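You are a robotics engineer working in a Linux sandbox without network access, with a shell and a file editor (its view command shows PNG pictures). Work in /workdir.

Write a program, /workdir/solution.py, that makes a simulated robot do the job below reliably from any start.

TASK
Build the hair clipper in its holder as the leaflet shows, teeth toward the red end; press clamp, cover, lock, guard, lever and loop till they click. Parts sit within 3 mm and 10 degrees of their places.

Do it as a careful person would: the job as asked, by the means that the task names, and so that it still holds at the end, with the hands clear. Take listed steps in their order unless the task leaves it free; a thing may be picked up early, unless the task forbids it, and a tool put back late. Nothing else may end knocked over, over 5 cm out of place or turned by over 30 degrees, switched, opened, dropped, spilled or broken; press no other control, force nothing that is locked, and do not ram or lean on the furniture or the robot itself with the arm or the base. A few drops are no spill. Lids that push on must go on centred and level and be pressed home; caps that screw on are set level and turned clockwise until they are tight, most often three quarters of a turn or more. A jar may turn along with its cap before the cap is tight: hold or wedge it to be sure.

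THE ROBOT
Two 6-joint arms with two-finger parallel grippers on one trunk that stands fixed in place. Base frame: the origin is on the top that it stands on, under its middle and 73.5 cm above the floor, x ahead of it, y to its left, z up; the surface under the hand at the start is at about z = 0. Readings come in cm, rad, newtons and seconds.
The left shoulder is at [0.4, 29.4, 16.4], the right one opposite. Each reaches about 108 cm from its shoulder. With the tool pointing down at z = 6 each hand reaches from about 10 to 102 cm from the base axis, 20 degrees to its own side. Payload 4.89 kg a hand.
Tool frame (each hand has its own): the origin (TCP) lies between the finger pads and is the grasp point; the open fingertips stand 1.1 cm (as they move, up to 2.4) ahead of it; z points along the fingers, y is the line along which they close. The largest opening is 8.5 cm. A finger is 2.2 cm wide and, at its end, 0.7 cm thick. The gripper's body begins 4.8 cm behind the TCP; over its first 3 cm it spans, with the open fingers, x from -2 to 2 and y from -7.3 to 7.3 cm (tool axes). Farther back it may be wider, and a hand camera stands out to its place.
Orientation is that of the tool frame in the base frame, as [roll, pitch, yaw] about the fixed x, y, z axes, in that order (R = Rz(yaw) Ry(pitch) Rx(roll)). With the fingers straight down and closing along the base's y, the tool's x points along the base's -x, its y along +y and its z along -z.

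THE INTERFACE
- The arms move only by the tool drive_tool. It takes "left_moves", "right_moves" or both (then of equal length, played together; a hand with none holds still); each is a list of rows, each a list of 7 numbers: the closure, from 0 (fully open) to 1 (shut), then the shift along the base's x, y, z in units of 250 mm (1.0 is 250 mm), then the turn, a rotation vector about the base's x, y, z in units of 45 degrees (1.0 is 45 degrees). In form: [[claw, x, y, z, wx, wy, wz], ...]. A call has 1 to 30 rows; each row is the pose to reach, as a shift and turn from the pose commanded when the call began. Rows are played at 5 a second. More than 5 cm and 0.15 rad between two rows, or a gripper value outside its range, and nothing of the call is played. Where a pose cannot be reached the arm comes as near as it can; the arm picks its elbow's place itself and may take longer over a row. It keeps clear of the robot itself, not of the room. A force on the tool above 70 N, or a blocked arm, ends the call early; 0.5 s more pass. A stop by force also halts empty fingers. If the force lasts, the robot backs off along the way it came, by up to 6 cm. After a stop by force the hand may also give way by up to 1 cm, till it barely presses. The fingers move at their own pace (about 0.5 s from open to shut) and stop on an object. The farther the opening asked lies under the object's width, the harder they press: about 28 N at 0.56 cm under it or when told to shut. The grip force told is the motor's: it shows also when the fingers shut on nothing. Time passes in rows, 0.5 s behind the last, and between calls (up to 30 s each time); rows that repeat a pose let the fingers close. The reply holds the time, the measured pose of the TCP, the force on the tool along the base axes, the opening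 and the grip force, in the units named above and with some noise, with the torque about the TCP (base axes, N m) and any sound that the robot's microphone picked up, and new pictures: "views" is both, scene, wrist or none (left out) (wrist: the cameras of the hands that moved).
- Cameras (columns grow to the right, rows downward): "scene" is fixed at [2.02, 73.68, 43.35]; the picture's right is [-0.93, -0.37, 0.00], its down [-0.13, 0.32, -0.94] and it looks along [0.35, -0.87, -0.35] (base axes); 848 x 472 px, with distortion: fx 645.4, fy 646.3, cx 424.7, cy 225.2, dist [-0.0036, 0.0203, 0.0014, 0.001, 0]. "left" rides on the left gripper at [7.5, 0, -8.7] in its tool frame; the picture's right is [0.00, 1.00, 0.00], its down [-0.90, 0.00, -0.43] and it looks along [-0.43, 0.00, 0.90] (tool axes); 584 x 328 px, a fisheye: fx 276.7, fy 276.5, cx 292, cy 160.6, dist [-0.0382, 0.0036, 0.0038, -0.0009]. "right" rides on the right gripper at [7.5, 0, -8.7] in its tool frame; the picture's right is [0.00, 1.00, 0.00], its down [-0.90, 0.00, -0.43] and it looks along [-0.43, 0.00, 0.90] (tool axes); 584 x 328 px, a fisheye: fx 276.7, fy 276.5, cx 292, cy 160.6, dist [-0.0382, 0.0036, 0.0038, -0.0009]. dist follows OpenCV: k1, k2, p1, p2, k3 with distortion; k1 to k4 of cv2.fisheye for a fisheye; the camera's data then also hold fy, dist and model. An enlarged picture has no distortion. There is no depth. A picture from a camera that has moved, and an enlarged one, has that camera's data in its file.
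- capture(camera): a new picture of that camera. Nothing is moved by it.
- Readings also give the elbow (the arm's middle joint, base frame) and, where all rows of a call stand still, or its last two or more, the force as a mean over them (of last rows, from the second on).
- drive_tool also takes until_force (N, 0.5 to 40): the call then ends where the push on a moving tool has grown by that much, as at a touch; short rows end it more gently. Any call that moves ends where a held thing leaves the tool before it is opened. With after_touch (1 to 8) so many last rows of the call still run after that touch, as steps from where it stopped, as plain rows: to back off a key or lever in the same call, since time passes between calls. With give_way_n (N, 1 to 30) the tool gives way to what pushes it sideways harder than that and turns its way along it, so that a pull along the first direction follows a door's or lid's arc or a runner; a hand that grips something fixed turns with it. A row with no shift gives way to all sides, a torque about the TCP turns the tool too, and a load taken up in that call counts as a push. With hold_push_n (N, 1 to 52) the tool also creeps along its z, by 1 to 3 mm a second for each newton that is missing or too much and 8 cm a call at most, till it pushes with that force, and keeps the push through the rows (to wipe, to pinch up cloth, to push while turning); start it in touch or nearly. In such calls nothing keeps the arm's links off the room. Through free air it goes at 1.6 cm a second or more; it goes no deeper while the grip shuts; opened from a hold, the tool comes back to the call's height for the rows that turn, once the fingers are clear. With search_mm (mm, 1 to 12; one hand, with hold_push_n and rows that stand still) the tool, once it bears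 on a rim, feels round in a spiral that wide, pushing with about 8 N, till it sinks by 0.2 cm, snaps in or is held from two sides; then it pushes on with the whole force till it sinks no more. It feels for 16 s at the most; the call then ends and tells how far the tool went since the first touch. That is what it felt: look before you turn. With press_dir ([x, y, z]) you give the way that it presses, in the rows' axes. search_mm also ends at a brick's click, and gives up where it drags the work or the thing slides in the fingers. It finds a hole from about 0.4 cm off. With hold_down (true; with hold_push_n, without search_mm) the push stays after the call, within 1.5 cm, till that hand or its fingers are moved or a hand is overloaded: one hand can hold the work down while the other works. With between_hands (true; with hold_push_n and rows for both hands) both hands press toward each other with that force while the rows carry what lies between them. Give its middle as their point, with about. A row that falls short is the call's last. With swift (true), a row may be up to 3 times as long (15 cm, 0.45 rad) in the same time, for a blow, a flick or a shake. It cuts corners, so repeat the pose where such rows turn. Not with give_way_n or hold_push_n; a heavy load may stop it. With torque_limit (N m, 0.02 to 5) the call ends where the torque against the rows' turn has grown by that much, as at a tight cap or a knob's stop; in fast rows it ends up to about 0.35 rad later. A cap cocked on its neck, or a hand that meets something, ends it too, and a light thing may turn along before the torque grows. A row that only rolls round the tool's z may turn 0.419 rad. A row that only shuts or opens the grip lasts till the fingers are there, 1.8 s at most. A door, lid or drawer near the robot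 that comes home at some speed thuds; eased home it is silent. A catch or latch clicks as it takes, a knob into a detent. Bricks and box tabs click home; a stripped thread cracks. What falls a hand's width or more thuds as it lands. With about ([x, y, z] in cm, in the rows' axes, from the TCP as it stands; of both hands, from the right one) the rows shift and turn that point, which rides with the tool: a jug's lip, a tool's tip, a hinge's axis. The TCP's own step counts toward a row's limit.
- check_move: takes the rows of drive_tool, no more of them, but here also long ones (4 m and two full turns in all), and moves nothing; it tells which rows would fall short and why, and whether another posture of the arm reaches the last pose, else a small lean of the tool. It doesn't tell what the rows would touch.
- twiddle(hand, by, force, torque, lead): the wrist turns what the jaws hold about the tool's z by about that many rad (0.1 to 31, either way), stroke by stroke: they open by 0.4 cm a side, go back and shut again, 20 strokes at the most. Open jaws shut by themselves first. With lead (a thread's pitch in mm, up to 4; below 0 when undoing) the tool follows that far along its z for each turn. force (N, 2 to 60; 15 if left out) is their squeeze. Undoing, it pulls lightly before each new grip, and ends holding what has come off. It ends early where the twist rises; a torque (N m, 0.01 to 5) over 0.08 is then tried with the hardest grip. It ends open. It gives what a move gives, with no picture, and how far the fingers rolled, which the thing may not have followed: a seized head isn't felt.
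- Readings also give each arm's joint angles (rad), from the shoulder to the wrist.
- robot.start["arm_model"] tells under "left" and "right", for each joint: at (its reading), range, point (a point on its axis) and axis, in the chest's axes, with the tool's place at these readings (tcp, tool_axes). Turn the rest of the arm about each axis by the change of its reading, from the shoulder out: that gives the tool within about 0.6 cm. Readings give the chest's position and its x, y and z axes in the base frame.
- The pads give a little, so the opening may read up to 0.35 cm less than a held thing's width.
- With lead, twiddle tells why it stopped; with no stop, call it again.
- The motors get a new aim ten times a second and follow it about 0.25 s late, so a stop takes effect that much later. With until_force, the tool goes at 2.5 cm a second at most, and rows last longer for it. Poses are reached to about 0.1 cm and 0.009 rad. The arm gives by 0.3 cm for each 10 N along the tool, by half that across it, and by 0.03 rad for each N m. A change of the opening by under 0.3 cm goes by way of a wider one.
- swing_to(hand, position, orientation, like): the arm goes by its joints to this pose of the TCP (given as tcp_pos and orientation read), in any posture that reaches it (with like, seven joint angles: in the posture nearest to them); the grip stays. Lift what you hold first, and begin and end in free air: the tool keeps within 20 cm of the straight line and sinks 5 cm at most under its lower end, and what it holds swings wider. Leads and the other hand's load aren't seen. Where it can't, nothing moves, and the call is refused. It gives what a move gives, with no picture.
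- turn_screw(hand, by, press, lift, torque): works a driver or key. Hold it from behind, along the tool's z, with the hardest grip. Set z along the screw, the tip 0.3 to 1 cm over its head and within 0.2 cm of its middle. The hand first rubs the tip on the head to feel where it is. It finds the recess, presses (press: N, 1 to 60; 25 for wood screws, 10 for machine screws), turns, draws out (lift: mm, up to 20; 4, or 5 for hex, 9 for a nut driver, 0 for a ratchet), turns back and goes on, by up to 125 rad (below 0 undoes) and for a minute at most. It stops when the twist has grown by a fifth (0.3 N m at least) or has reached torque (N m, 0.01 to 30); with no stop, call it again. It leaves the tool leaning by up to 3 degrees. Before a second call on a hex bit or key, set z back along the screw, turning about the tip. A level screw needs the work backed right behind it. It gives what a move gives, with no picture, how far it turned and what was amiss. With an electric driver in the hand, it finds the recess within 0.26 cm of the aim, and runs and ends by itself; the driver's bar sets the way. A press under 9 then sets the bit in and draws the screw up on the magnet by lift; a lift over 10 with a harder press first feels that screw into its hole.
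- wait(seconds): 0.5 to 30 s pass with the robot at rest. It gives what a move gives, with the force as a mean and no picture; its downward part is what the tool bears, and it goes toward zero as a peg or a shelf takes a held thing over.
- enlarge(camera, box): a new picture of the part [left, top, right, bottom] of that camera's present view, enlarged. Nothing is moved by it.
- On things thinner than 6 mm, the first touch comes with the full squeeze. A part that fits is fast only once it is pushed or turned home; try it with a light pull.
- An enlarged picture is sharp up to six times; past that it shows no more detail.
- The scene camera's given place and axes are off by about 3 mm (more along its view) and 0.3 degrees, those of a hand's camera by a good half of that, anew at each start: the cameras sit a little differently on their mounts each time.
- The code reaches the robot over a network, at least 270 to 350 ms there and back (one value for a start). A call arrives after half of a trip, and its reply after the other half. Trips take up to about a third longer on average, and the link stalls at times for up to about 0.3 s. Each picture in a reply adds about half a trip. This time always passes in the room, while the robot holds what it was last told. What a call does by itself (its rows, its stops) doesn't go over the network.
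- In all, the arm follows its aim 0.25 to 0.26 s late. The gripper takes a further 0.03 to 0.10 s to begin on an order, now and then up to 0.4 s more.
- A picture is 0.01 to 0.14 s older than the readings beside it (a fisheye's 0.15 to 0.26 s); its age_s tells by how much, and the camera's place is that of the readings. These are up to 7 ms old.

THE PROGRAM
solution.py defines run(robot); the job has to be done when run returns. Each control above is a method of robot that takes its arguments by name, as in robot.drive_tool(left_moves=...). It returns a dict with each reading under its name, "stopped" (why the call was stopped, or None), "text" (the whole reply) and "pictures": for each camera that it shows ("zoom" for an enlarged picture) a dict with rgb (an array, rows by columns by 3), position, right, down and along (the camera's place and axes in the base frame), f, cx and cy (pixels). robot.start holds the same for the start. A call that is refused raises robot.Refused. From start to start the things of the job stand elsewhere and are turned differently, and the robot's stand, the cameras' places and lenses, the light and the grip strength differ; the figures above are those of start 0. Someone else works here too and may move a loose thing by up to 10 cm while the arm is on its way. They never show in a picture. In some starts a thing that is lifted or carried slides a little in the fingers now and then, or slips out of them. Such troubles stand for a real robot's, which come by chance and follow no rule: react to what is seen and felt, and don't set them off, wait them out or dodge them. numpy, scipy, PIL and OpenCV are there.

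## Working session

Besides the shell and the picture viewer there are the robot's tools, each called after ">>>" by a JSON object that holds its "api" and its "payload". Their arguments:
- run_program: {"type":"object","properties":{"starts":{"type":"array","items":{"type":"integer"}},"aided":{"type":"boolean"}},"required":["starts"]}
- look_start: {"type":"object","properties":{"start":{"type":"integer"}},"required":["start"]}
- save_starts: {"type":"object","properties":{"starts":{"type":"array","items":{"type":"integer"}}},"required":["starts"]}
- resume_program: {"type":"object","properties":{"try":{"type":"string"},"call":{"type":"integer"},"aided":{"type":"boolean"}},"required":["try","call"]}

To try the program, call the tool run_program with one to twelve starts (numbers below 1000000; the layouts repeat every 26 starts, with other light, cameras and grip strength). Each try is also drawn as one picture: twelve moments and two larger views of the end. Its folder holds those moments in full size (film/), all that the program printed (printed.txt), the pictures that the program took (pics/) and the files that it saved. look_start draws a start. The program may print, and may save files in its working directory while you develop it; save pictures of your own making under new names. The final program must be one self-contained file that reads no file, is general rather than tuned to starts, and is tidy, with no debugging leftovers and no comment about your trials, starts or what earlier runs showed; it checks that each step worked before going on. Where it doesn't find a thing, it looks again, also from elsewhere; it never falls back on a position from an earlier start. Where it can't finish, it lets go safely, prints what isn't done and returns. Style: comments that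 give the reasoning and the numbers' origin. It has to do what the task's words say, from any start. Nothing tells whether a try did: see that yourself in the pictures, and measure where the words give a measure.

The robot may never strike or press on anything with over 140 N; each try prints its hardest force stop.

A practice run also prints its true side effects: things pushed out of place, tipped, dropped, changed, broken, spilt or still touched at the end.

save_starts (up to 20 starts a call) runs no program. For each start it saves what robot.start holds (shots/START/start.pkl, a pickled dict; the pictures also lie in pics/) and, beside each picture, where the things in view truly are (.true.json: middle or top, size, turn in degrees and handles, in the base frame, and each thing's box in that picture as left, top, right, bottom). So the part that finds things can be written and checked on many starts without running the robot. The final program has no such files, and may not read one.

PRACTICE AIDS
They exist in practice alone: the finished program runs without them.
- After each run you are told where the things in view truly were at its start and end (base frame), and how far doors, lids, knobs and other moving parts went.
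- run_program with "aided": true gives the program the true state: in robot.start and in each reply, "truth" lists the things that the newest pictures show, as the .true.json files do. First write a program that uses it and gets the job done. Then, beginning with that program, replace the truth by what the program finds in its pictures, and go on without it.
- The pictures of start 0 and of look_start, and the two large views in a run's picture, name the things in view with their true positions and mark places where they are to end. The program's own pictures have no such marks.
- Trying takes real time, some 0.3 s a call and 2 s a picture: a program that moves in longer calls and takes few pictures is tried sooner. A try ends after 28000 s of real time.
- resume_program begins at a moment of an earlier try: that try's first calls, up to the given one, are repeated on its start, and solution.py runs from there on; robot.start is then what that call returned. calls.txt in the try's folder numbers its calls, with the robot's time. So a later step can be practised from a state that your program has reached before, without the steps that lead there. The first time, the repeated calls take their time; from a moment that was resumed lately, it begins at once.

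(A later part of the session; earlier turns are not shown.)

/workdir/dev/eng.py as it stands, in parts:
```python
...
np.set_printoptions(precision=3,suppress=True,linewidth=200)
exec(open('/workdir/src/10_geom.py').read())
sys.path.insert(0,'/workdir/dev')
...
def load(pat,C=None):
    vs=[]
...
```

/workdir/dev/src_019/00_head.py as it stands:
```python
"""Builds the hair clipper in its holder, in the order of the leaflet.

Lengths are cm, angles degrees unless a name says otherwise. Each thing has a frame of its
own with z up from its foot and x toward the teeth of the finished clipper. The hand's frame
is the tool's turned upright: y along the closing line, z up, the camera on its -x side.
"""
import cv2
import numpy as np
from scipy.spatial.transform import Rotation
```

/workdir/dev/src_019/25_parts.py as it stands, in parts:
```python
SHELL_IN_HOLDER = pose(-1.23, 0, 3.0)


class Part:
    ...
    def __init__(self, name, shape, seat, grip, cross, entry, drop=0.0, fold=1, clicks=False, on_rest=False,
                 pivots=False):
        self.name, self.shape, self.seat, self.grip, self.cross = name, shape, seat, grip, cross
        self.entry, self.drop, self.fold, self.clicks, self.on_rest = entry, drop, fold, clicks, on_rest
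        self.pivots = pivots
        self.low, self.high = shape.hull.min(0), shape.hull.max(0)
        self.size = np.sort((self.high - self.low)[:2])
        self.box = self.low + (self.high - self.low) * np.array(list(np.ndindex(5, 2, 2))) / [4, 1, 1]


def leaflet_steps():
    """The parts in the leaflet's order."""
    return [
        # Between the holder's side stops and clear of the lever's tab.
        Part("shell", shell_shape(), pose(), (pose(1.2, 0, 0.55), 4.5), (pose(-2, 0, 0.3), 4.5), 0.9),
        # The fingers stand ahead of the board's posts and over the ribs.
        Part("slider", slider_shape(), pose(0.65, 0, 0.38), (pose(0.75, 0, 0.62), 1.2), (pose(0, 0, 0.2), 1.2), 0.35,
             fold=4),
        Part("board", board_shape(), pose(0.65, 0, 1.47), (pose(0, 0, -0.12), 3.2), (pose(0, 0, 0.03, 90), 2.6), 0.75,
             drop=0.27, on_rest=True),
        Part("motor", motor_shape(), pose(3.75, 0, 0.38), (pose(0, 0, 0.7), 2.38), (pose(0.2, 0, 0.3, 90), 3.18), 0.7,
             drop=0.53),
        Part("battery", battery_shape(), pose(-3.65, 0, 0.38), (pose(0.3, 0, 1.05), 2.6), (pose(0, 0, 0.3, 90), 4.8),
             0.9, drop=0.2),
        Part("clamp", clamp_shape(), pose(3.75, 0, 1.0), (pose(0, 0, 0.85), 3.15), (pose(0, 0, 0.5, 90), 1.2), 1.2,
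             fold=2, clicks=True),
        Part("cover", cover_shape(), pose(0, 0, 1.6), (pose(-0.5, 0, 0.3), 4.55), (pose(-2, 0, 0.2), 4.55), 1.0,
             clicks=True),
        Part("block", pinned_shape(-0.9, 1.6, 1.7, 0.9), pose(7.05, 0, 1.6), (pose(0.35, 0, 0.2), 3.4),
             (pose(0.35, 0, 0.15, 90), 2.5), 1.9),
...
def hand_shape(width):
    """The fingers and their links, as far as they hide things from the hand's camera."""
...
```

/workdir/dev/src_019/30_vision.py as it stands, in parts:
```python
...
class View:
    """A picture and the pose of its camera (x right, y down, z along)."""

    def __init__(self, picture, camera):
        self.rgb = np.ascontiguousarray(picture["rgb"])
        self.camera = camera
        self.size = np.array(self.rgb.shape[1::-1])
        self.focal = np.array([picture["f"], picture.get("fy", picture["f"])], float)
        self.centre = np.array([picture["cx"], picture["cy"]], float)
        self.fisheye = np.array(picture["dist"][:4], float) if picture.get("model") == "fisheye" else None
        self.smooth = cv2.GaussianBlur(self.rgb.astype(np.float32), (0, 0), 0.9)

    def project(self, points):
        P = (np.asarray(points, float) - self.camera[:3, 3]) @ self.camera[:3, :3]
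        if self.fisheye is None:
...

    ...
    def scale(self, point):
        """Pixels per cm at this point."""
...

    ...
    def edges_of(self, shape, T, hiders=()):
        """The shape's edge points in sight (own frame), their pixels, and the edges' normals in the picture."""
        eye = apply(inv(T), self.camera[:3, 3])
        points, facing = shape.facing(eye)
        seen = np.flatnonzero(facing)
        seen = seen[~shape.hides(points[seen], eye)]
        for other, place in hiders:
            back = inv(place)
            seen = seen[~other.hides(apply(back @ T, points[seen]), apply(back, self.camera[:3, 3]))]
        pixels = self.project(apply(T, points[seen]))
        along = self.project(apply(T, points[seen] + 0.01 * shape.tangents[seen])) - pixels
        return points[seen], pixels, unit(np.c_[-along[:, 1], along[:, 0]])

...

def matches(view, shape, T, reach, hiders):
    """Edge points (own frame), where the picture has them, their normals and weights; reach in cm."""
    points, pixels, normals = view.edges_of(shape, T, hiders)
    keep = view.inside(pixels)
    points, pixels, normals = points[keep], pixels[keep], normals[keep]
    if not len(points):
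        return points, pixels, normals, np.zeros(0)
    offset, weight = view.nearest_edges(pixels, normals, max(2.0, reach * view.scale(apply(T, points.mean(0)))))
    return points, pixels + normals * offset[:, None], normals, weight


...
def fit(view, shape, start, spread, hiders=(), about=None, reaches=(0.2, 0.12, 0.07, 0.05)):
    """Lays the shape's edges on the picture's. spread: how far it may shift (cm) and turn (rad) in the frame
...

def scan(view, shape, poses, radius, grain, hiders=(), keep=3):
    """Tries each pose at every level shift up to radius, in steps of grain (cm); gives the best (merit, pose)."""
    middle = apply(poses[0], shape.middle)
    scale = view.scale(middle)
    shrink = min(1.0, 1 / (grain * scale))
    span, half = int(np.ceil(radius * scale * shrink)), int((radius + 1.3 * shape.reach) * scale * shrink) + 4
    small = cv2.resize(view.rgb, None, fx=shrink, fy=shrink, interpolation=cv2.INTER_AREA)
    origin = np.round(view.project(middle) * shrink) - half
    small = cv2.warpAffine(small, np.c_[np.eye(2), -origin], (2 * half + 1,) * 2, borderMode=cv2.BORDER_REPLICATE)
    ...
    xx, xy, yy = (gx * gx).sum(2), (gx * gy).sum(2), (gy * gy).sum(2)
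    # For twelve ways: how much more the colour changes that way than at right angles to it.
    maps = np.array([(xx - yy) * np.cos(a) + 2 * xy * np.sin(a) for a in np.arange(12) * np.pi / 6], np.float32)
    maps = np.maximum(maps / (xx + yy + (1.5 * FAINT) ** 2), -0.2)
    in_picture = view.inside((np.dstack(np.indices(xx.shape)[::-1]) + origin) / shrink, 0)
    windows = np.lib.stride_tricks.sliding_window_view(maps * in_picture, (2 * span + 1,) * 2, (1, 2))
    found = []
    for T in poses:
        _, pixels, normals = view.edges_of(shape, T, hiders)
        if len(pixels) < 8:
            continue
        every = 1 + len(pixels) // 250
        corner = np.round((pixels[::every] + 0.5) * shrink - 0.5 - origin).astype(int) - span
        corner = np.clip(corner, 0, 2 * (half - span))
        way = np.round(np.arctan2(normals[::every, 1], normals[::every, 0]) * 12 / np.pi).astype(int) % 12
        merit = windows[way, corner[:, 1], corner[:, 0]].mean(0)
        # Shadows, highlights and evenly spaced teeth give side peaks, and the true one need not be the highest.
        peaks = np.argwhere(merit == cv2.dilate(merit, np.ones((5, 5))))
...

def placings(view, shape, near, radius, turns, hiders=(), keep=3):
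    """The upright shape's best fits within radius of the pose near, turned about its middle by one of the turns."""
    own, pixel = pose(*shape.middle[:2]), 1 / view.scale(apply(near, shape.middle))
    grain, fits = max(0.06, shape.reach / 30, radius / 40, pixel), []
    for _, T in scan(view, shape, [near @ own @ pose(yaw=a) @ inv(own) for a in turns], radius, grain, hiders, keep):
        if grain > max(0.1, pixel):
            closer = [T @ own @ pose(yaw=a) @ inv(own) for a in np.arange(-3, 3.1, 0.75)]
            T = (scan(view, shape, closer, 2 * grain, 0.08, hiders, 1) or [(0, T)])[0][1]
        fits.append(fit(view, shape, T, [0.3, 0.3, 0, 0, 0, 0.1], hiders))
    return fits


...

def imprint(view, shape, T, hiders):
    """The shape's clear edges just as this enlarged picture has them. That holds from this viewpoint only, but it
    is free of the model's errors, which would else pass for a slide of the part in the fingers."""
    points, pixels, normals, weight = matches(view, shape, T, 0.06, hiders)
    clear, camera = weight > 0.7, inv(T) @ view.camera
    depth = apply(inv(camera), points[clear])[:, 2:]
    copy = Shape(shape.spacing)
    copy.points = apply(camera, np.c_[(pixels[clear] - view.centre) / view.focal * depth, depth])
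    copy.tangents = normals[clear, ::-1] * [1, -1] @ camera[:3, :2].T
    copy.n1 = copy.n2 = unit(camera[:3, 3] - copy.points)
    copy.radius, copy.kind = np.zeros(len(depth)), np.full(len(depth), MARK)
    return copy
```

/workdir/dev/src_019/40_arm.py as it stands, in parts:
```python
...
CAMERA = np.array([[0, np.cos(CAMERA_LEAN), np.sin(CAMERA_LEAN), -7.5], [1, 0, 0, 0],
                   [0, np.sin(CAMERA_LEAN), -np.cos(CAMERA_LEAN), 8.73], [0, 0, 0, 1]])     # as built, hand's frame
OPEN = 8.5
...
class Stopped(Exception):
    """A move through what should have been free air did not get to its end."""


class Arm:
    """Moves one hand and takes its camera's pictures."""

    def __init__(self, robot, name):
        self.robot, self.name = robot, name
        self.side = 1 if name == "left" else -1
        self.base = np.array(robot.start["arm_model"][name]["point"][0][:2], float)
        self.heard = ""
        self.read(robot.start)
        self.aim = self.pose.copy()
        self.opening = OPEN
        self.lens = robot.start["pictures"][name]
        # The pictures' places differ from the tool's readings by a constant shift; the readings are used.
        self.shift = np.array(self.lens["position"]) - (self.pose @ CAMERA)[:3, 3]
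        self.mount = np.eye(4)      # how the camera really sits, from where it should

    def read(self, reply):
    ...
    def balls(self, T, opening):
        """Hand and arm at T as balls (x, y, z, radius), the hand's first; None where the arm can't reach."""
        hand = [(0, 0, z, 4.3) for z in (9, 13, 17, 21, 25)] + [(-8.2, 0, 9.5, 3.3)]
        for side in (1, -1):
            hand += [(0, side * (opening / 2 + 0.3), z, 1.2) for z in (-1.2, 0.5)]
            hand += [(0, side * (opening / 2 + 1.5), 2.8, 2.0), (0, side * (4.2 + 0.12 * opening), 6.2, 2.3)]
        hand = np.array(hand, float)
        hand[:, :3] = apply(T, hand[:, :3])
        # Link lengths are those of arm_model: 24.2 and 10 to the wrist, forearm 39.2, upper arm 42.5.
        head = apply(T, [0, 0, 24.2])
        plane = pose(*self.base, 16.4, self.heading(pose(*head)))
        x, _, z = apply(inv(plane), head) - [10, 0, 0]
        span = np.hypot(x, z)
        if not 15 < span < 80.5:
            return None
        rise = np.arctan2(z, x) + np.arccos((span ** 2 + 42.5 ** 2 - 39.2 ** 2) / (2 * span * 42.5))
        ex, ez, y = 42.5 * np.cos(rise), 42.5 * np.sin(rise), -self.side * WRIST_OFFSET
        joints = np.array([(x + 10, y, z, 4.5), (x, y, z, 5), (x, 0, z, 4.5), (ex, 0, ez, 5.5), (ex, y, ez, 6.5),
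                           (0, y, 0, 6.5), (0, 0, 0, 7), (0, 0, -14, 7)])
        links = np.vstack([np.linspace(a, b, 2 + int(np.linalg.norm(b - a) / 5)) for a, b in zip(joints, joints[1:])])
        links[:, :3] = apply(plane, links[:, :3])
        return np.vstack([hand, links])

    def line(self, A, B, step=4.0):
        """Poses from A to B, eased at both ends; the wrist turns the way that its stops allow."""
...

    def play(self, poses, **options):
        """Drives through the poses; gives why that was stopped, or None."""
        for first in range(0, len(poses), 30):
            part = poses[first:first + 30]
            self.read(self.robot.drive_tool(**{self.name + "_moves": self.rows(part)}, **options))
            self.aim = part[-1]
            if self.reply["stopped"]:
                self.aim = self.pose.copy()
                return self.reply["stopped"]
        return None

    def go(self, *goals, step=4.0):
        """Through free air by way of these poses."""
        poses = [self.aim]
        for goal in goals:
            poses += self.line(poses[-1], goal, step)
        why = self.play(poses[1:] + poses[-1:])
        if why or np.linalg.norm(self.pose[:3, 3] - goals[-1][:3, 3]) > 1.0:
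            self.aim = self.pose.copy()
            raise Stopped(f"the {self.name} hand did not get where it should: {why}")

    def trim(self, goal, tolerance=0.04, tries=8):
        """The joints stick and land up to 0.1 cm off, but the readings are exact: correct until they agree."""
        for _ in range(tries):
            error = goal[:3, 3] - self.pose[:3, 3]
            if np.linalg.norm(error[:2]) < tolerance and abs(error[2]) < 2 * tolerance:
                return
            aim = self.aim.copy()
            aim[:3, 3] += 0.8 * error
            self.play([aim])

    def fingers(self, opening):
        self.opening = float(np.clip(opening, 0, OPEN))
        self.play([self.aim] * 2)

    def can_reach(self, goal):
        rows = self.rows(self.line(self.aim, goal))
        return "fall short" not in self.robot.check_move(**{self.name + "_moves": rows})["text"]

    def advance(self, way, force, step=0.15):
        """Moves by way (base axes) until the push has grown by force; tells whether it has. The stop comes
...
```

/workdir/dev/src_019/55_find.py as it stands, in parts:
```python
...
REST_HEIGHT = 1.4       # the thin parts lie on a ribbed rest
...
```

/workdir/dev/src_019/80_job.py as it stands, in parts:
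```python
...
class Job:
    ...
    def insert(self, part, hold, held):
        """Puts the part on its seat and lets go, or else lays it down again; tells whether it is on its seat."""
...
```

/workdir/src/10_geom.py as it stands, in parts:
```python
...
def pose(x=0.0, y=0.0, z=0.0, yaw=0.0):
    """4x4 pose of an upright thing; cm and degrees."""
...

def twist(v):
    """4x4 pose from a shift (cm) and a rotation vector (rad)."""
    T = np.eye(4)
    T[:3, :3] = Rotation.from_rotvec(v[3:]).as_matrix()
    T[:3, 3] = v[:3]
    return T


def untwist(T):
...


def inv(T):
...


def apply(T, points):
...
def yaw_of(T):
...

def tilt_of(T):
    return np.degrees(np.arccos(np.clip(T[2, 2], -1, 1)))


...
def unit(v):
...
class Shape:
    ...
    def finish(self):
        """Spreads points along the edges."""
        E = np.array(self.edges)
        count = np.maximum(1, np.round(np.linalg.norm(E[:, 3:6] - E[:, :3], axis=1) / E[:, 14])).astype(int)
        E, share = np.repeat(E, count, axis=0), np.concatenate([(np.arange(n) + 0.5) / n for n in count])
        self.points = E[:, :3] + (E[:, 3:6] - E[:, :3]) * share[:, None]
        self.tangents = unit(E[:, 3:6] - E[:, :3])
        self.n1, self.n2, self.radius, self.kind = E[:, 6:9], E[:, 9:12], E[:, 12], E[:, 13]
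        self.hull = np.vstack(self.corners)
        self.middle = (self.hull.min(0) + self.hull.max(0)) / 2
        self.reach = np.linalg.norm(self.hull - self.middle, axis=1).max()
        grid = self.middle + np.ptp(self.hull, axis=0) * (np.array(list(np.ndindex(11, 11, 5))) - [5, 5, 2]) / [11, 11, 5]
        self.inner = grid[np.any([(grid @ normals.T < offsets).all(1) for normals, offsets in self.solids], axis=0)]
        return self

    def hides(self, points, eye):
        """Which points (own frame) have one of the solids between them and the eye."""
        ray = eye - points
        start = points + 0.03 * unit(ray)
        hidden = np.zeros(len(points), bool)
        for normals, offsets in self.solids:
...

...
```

View /workdir/v/a.png

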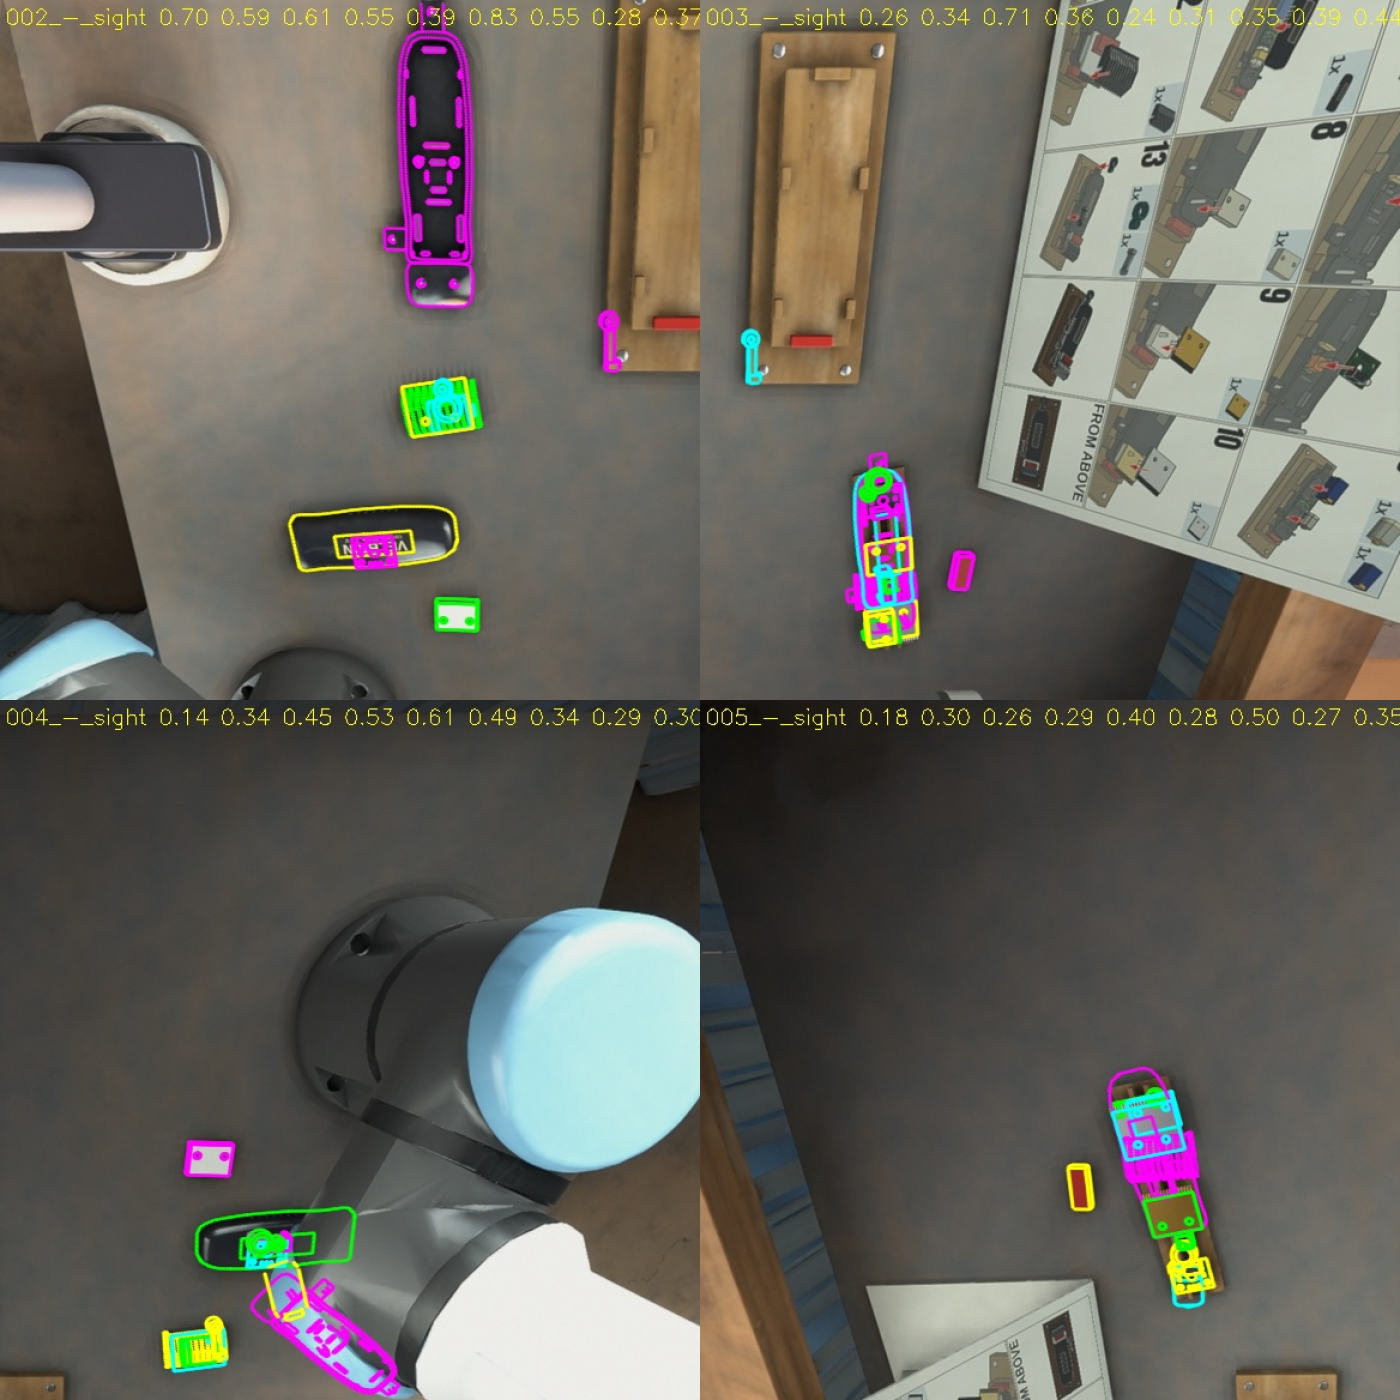

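```bash
cd /workdir && grep -B8 "left the tool" runs/019_start*/log.txt | cut -c1-200; python3 - <<'E'
import re
def sub(f,a,b,n=1):
    s=open(f).read(); assert s.count(a)>=1,(f,a); open(f,'w').write(s.replace(a,b) if n==0 else s.replace(a,b,n))
f='src/00_head.py'
sub(f,"import cv2\nimport numpy as np\n","import cv2\nimport numpy as np\nfrom scipy.spatial import ConvexHull\n")
f='src/10_geom.py'
sub(f,'''def twist(v):''','''def pitch(angle):
    """A turn about y."""
    return twist([0, 0, 0, 0, np.radians(angle), 0])


def twist(v):''')
sub(f,'''def tilt_of(T):
    return np.degrees(np.arccos(np.clip(T[2, 2], -1, 1)))
''','''def upright(T):
    return T[2, 2] > 0.99
''')
sub(f,'''        grid = self.middle + np.ptp(self.hull, axis=0) * (np.array(list(np.ndindex(11, 11, 5))) - [5, 5, 2]) / [11, 11, 5]
''','''        cells = (np.array(list(np.ndindex(11, 11, 5))) - [5, 5, 2]) / [11, 11, 5]
        grid = self.middle + np.ptp(self.hull, axis=0) * cells
''')
sub(f,'''    def hides(self, points, eye):''','''    def pivot(self, T):
        """A level frame at the middle of the shape at T."""
        return pose(*apply(T, self.middle), yaw_of(T))

    def stance(self, T):
        """T shifted to stand on the table with its middle over the origin."""
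        return pose(*-apply(T, self.middle)[:2], -apply(T, self.hull)[:, 2].min()) @ T

    def tumbled(self):
        """Its stances on a side, on an end and upside down: on faces of its hull that have its weight over them."""
        centre, faces = self.inner.mean(0), ConvexHull(self.hull).equations
        heights = -faces @ np.r_[centre, 1]
        feet = centre + heights[:, None] * faces[:, :3]
        stable = (np.c_[feet, np.ones(len(feet))] @ faces.T < 1e-3).all(1)
        for down in [(0, 0, 1), (0, 1, 0), (0, -1, 0), (1, 0, 0), (-1, 0, 0)]:
            k = np.argmax(stable * (faces[:, :3] @ down))
            # Nothing comes to rest with its weight three times as high as it need be.
            if faces[k, :3] @ down > 0.8 and (down[2] or heights[k] < 3 * heights.min()):
                axis = unit(np.cross(faces[k, :3], [1e-6, 0, -1]))
                yield self.stance(twist(np.r_[0, 0, 0, axis * np.arccos(np.clip(-faces[k, 2], -1, 1))]))

    def hides(self, points, eye):''')

f='src/30_vision.py'
sub(f,'''    """A picture and the pose of its camera (x right, y down, z along)."""

    def __init__(self, picture, camera):
        self.rgb = np.ascontiguousarray(picture["rgb"])
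        self.camera = camera
''','''    """A picture, the pose of its camera (x right, y down, z along), and the (shape, pose) pairs that hide things."""

    def __init__(self, picture, camera, hiders=()):
        self.rgb = np.ascontiguousarray(picture["rgb"])
        self.camera, self.hiders = camera, list(hiders)
''')
sub(f,"        for other, place in hiders:\n","        for other, place in self.hiders + list(hiders):\n")
sub(f,"def matches(view, shape, T, reach, hiders):","def matches(view, shape, T, reach, hiders=()):")
sub(f,"def scan(view, shape, poses, radius, grain, hiders=(), keep=3):","def scan(view, shape, poses, radius, grain, keep):")
sub(f,"        _, pixels, normals = view.edges_of(shape, T, hiders)\n","        _, pixels, normals = view.edges_of(shape, T)\n")
s=open(f).read(); i=s.index("def placings("); j=s.index("def imprint(")
s=s[:i]+'''def turned(shape, T, turns):
    """The shape at T turned about the vertical through its middle, by each of the turns."""
    pivot = shape.pivot(T)
    return [pivot @ pose(yaw=turn) @ inv(pivot) @ T for turn in turns]


def placings(view, shape, near, radius, turns, keep):
    """The shape's best fits in the stance of the pose near, within radius of it and turned by one of the turns."""
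    pixel = 1 / view.scale(apply(near, shape.middle))
    grain, fits = max(0.06, shape.reach / 30, radius / 40, pixel), []
    for _, T in scan(view, shape, turned(shape, near, turns), radius, grain, keep):
        if grain > max(0.1, pixel):
            T = (scan(view, shape, turned(shape, T, np.arange(-3, 3.1, 0.75)), 2 * grain, 0.08, 1) or [(0, T)])[0][1]
        fits.append(fit(view, shape, T, [0.3, 0.3, 0, 0, 0, 0.1], about=shape.pivot(T)))
    return fits


def place_of(view, shape, near, radius, turns):
    return max(placings(view, shape, near, radius, turns, 5), key=lambda f: f[1], default=(near, 0.0))


'''+s[j:]
open(f,'w').write(s)
sub(f,"def imprint(view, shape, T, hiders):","def imprint(view, shape, T):")
sub(f,"matches(view, shape, T, 0.06, hiders)","matches(view, shape, T, 0.06)")

f='src/25_parts.py'
sub(f,"SHELL_IN_HOLDER = pose(-1.23, 0, 3.0)\n","SHELL_IN_HOLDER = pose(-1.23, 0, 3.0)\nREST_HEIGHT = 1.4       # the thin parts lie on a ribbed rest\n")
sub(f,'''        self.pivots = pivots
        self.low, self.high = shape.hull.min(0), shape.hull.max(0)
        self.size = np.sort((self.high - self.low)[:2])
        self.box = self.low + (self.high - self.low) * np.array(list(np.ndindex(5, 2, 2))) / [4, 1, 1]
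''','''        self.pivots = pivots
        self.low, self.high = shape.hull.min(0), shape.hull.max(0)
        self.box = self.low + (self.high - self.low) * np.array(list(np.ndindex(5, 2, 2))) / [4, 1, 1]
        self.fallen = False     # once it has, it may lie any way up

    def stances(self):
        standing = self.shape.stance(pose())
        return [standing] + [pose(z=REST_HEIGHT) @ standing] * self.on_rest + list(self.shape.tumbled()) * self.fallen
''')
sub(f,"(pose(0, 0, -0.12), 3.2), (pose(0, 0, 0.03, 90), 2.6), 0.75,\n             drop=0.27","(pose(0, 0, -0.22), 3.2), (pose(0, 0, 0.03, 90), 2.6), 0.75,\n             drop=0.37")
sub(f,"(pose(0, 0, 0.7), 2.38), (pose(0.2, 0, 0.3, 90), 3.18), 0.7,\n             drop=0.53","(pose(0, 0, 1.0), 2.38), (pose(0.2, 0, 0.3, 90), 3.18), 0.7,\n             drop=0.23")

f='src/40_arm.py'
sub(f,'''    """A move through what should have been free air did not get to its end."""
''','''    """A move through what should have been free air did not get to its end."""


class Slipped(Stopped):
    """What the hand held has left it."""
''')
sub(f,'''        # The pictures' places differ from the tool's readings by a constant shift; the readings are used.
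        self.shift = np.array(self.lens["position"]) - (self.pose @ CAMERA)[:3, 3]
''','')
sub(f,'''        x, _, z = apply(inv(plane), head) - [10, 0, 0]
''','''        along = plane[:3, :3].T @ T[:3, 2]
        link = 10 * unit(np.array([along[2], 0, -along[0]]))     # square to the hand, in the arm's plane
        x, _, z = apply(inv(plane), head) - link
''')
sub(f,'''        joints = np.array([(x + 10, y, z, 4.5), (x, y, z, 5), (x, 0, z, 4.5), (ex, 0, ez, 5.5), (ex, y, ez, 6.5),
                           (0, y, 0, 6.5), (0, 0, 0, 7), (0, 0, -14, 7)])''','''        joints = np.array([(x + link[0], y, z + link[2], 4.5), (x, y, z, 5), (x, 0, z, 4.5), (ex, 0, ez, 5.5),
                           (ex, y, ez, 6.5), (0, y, 0, 6.5), (0, 0, 0, 7), (0, 0, -14, 7)])''')
s=open(f).read(); i=s.index("    def play(self")
s=s[:i]+'''    def play(self, poses, **options):
        """Drives through the poses; gives why that was stopped, or None."""
        for first in range(0, len(poses), 30):
            part = poses[first:first + 30]
            self.read(self.robot.drive_tool(**{self.name + "_moves": self.rows(part)}, **options))
            self.aim, why = part[-1], self.reply["stopped"]
            if why:
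                self.aim = self.pose.copy()
                if "left the tool" in why:
                    raise Slipped(f"a part slipped out of the {self.name} hand")
                return why
        return None

    def go(self, *goals, step=4.0, **options):
        """Through free air by way of these poses."""
        poses = [self.aim]
        for goal in goals:
            poses += self.line(poses[-1], goal, step)
        why = self.play(poses[1:] + poses[-1:], **options)
        if why or np.linalg.norm(self.pose[:3, 3] - goals[-1][:3, 3]) > 1.0:
            self.aim = self.pose.copy()
            raise Stopped(f"the {self.name} hand did not get where it should: {why}")

    def trim(self, goal, tolerance=0.04, tries=8):
        """The joints stick and land up to 0.1 cm off, but the readings are exact: correct until they agree."""
        for _ in range(tries):
            shift, turn = goal[:3, 3] - self.pose[:3, 3], untwist(goal @ inv(self.pose))[3:]
            close = np.linalg.norm(shift[:2]) < tolerance and abs(shift[2]) < 0.08 and np.abs(turn).max() < 0.012
            if close or np.linalg.norm(self.force) > 4:     # where something is in the way, it would only push
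                return
            at = pose(*self.aim[:3, 3])
            self.play([at @ twist(0.8 * np.r_[shift, turn]) @ inv(at) @ self.aim])

    def fingers(self, opening):
        self.opening = float(np.clip(opening, 0, OPEN))
        self.play([self.aim] * 2)

    def can_reach(self, goal):
        rows = self.rows(self.line(self.aim, goal))
        return "fall short" not in self.robot.check_move(**{self.name + "_moves": rows})["text"]

    def advance(self, way, force, step=0.15):
        """Moves by way (base axes) until the push has grown by force. The stop comes 0.25 s late, which with
        rows of 0.15 cm is 0.19 cm or 6 N."""
        start, way, count = self.aim, np.array(way, float), int(np.ceil(np.linalg.norm(way) / step))
        if self.play([pose(*way * k / count) @ start for k in range(1, count + 1)], until_force=force):
            # After a touch the robot's aim stays on the line.
            self.aim = pose(*unit(way) * (unit(way) @ (self.pose - start)[:3, 3])) @ start

    def feel_round(self):
        """Lets a thing that bears on a rim find its way in."""
        self.play([self.aim] * 3, hold_push_n=8, search_mm=2)
        self.aim = self.pose.copy()

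    def view_of(self, picture):
        """The camera's pose is taken from the tool's readings, so that what is seen and what is reached agree."""
        return View(picture, self.pose @ CAMERA @ self.mount, [(hand_shape(self.width), self.pose)])

    def look(self):
        return self.view_of(self.robot.capture(camera=self.name)["pictures"][self.name])

    def look_at(self, point, radius):
        """An enlarged picture of what lies within radius of the point."""
        whole = View(self.lens, self.pose @ CAMERA @ self.mount)
        half = np.clip(radius * whole.scale(point), 45, whole.size[1] / 2)
        middle = np.clip(whole.project(point), half, whole.size - half)
        box = [int(x) for x in np.r_[middle - half, middle + half]]
        return self.view_of(self.robot.enlarge(camera=self.name, box=box)["pictures"]["zoom"])
'''
open(f,'w').write(s)
E
python3 - <<'E'
import sys; sys.path.insert(0,'/workdir/dev')
from lib import *
import glob
# does an enlarged picture's camera equal pose@CAMERA@mount? compare across many views of one run
for run in ('019_start13','019_start9'):
  for arm in('left','right'):
    r=[]
    for f in sorted(glob.glob('/workdir/runs/%s/[0-9]*.pkl'%run))[18:]:
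        d=pickle.load(open(f,'rb'))
        if d['arm']==arm: r.append(untwist(inv(d['hand']@CAMERA)@d['camera']))
    if r: print(run,arm,len(r),np.mean(r,0)*[1,1,1,1e3,1e3,1e3],np.std(r,0)*[1,1,1,1e3,1e3,1e3])
for p in leaflet_steps():
    print(p.name,[(inv(T)[:3,2].round(2).tolist(),round(apply(T,p.shape.middle)[2],2)) for T in p.shape.tumbled()])
E
```

```text
runs/019_start12/log.txt-      [644 348] stopped in row 5 (left hand): TOUCH [0.3, -0.3, 2.0] 3.4
runs/019_start12/log.txt-      [647 349] stopped in row 7 (left hand): TOUCH [-0.1, -1.0, 2.0] 3.4
runs/019_start12/log.txt-  lower False off [-0.    0.03 -0.  ] F [-0.1 -1.   2. ] w 3.4
runs/019_start12/log.txt-  in fingers [-0.02  0.05 -0.    0.   -0.   -0.  ] q 0.87 w 3.4
runs/019_start12/log.txt-      [657 357] stopped in row 8 (left hand): TOUCH [-0.3, -1.9, 0.3] 3.4
runs/019_start12/log.txt-      [659 358] stopped in row 5 (left hand): TOUCH [0.5, -1.3, 2.4] 3.4
runs/019_start12/log.txt-      [662 359] stopped in row 7 (left hand): TOUCH [0.5, -0.8, 0.8] 3.4
runs/019_start12/log.txt-  lower False off [-0.   -0.03 -0.04] F [ 0.5 -0.8  0.8] w 3.4
runs/019_start12/log.txt:      [666 360] stopped in row 12 (left hand): the held thing left the tool [0.0, -0.2, 0.1] 2.62
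--
runs/019_start16/log.txt-  in fingers [ 0.01  0.    0.07  0.   -0.06 -0.  ] q 0.77 w 1.22
runs/019_start16/log.txt-      [223 81] stopped in row 4 (left hand): TOUCH [-0.3, -0.1, 0.2] 1.22
runs/019_start16/log.txt-      [232 82] the left tool went since the first touch: [-0.17, 0.11, -0.36] stopped in row 3 (left hand): it sank and bears again, or is held from two sides [0.9, -1.3, 0.7]
runs/019_start16/log.txt-  lower True off [ 0.01 -0.16  0.04] F [-0.81  0.16  7.49] w 1.22
runs/019_start16/log.txt-  seated [ 0.019 -0.048  0.    -0.002  0.007  0.007] 0.76 shell [-1.254  0.054  0.   ]
runs/019_start16/log.txt-  truth in seat [-0.02 -0.12  0.01] yaw 180 tilt 0 [3.4, 5.2]
runs/019_start16/log.txt-== board t 236 call 86 cpu 51
runs/019_start16/log.txt-  recognise True q [0.82 0.31 0.28] at [29.9, -17.9, 2.0] err [ 0.1 -0.1] 0 tilt 0
runs/019_start16/log.txt:      [248 94] stopped in row 2 (left hand): the held thing left the tool [0.5, -0.5, -0.1] 2.58
019_start13 left 65 [-0.066  0.078 -0.092 -2.356  0.034 -2.349] [0.02  0.016 0.015 0.904 0.82  1.102]
019_start13 right 5 [ 0.197 -0.194  0.115 -5.669  2.565  3.381] [0.025 0.022 0.01  0.28  0.617 0.252]
019_start9 left 52 [ 0.007  0.068 -0.096  2.393 -1.014 -0.856] [0.018 0.023 0.019 0.929 0.709 0.626]
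019_start9 right 20 [ 0.155  0.021  0.18   0.872 -3.322 -0.435] [0.026 0.017 0.023 0.782 0.988 0.554]
shell [([0.1, 0.0, -0.99], np.float64(1.04)), ([-0.0, -1.0, 0.0], np.float64(2.97))]
slider [([-0.0, 0.0, -1.0], np.float64(0.91)), ([0.0, -1.0, 0.0], np.float64(0.6)), ([0.0, 1.0, 0.0], np.float64(0.6)), ([-1.0, 0.0, 0.0], np.float64(0.6)), ([1.0, 0.0, 0.0], np.float64(0.6))]
board [([0.45, 0.0, -0.9], np.float64(0.25))]
motor [([-0.0, 0.0, -1.0], np.float64(0.9)), ([0.0, -0.99, -0.15], np.float64(1.18)), ([0.0, 0.99, 0.15], np.float64(1.18)), ([-1.0, 0.0, 0.0], np.float64(1.59)), ([1.0, 0.0, 0.0], np.float64(1.59))]
battery [([0.0, 0.0, -1.0], np.float64(0.95)), ([0.0, -1.0, 0.0], np.float64(1.3)), ([0.0, 1.0, 0.0], np.float64(1.3)), ([-1.0, 0.0, 0.0], np.float64(2.4)), ([1.0, 0.0, 0.0], np.float64(2.4))]
clamp [([-0.0, 0.0, -1.0], np.float64(0.81)), ([-1.0, 0.0, 0.0], np.float64(0.6)), ([1.0, 0.0, 0.0], np.float64(0.6))]
cover [([-0.0, 0.0, -1.0], np.float64(0.98))]
block [([-0.0, 0.0, -1.0], np.float64(0.45)), ([-1.0, 0.0, 0.0], np.float64(1.25)), ([1.0, 0.0, 0.0], np.float64(1.25))]
gold plate [([-0.0, 0.0, -1.0], np.float64(0.12))]
steel plate [([-0.0, 0.0, -1.0], np.float64(0.15))]
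lock [([-0.0, 0.0, -1.0], np.float64(0.49)), ([-1.0, 0.0, 0.0], np.float64(0.7)), ([1.0, 0.0, 0.0], np.float64(0.7))]
guard [([-0.02, 0.0, -1.0], np.float64(0.85)), ([1.0, 0.0, 0.0], np.float64(1.76))]
lever [([-0.06, 0.0, -1.0], np.float64(0.45)), ([0.12, -0.99, 0.0], np.float64(0.52)), ([-0.06, 1.0, 0.0], np.float64(0.6))]
loop [([-0.0, 0.0, -1.0], np.float64(0.45)), ([-0.29, -0.96, 0.0], np.float64(0.86)), ([-0.29, 0.96, 0.0], np.float64(0.86)), ([0.99, -0.16, 0.0], np.float64(1.5))]
```

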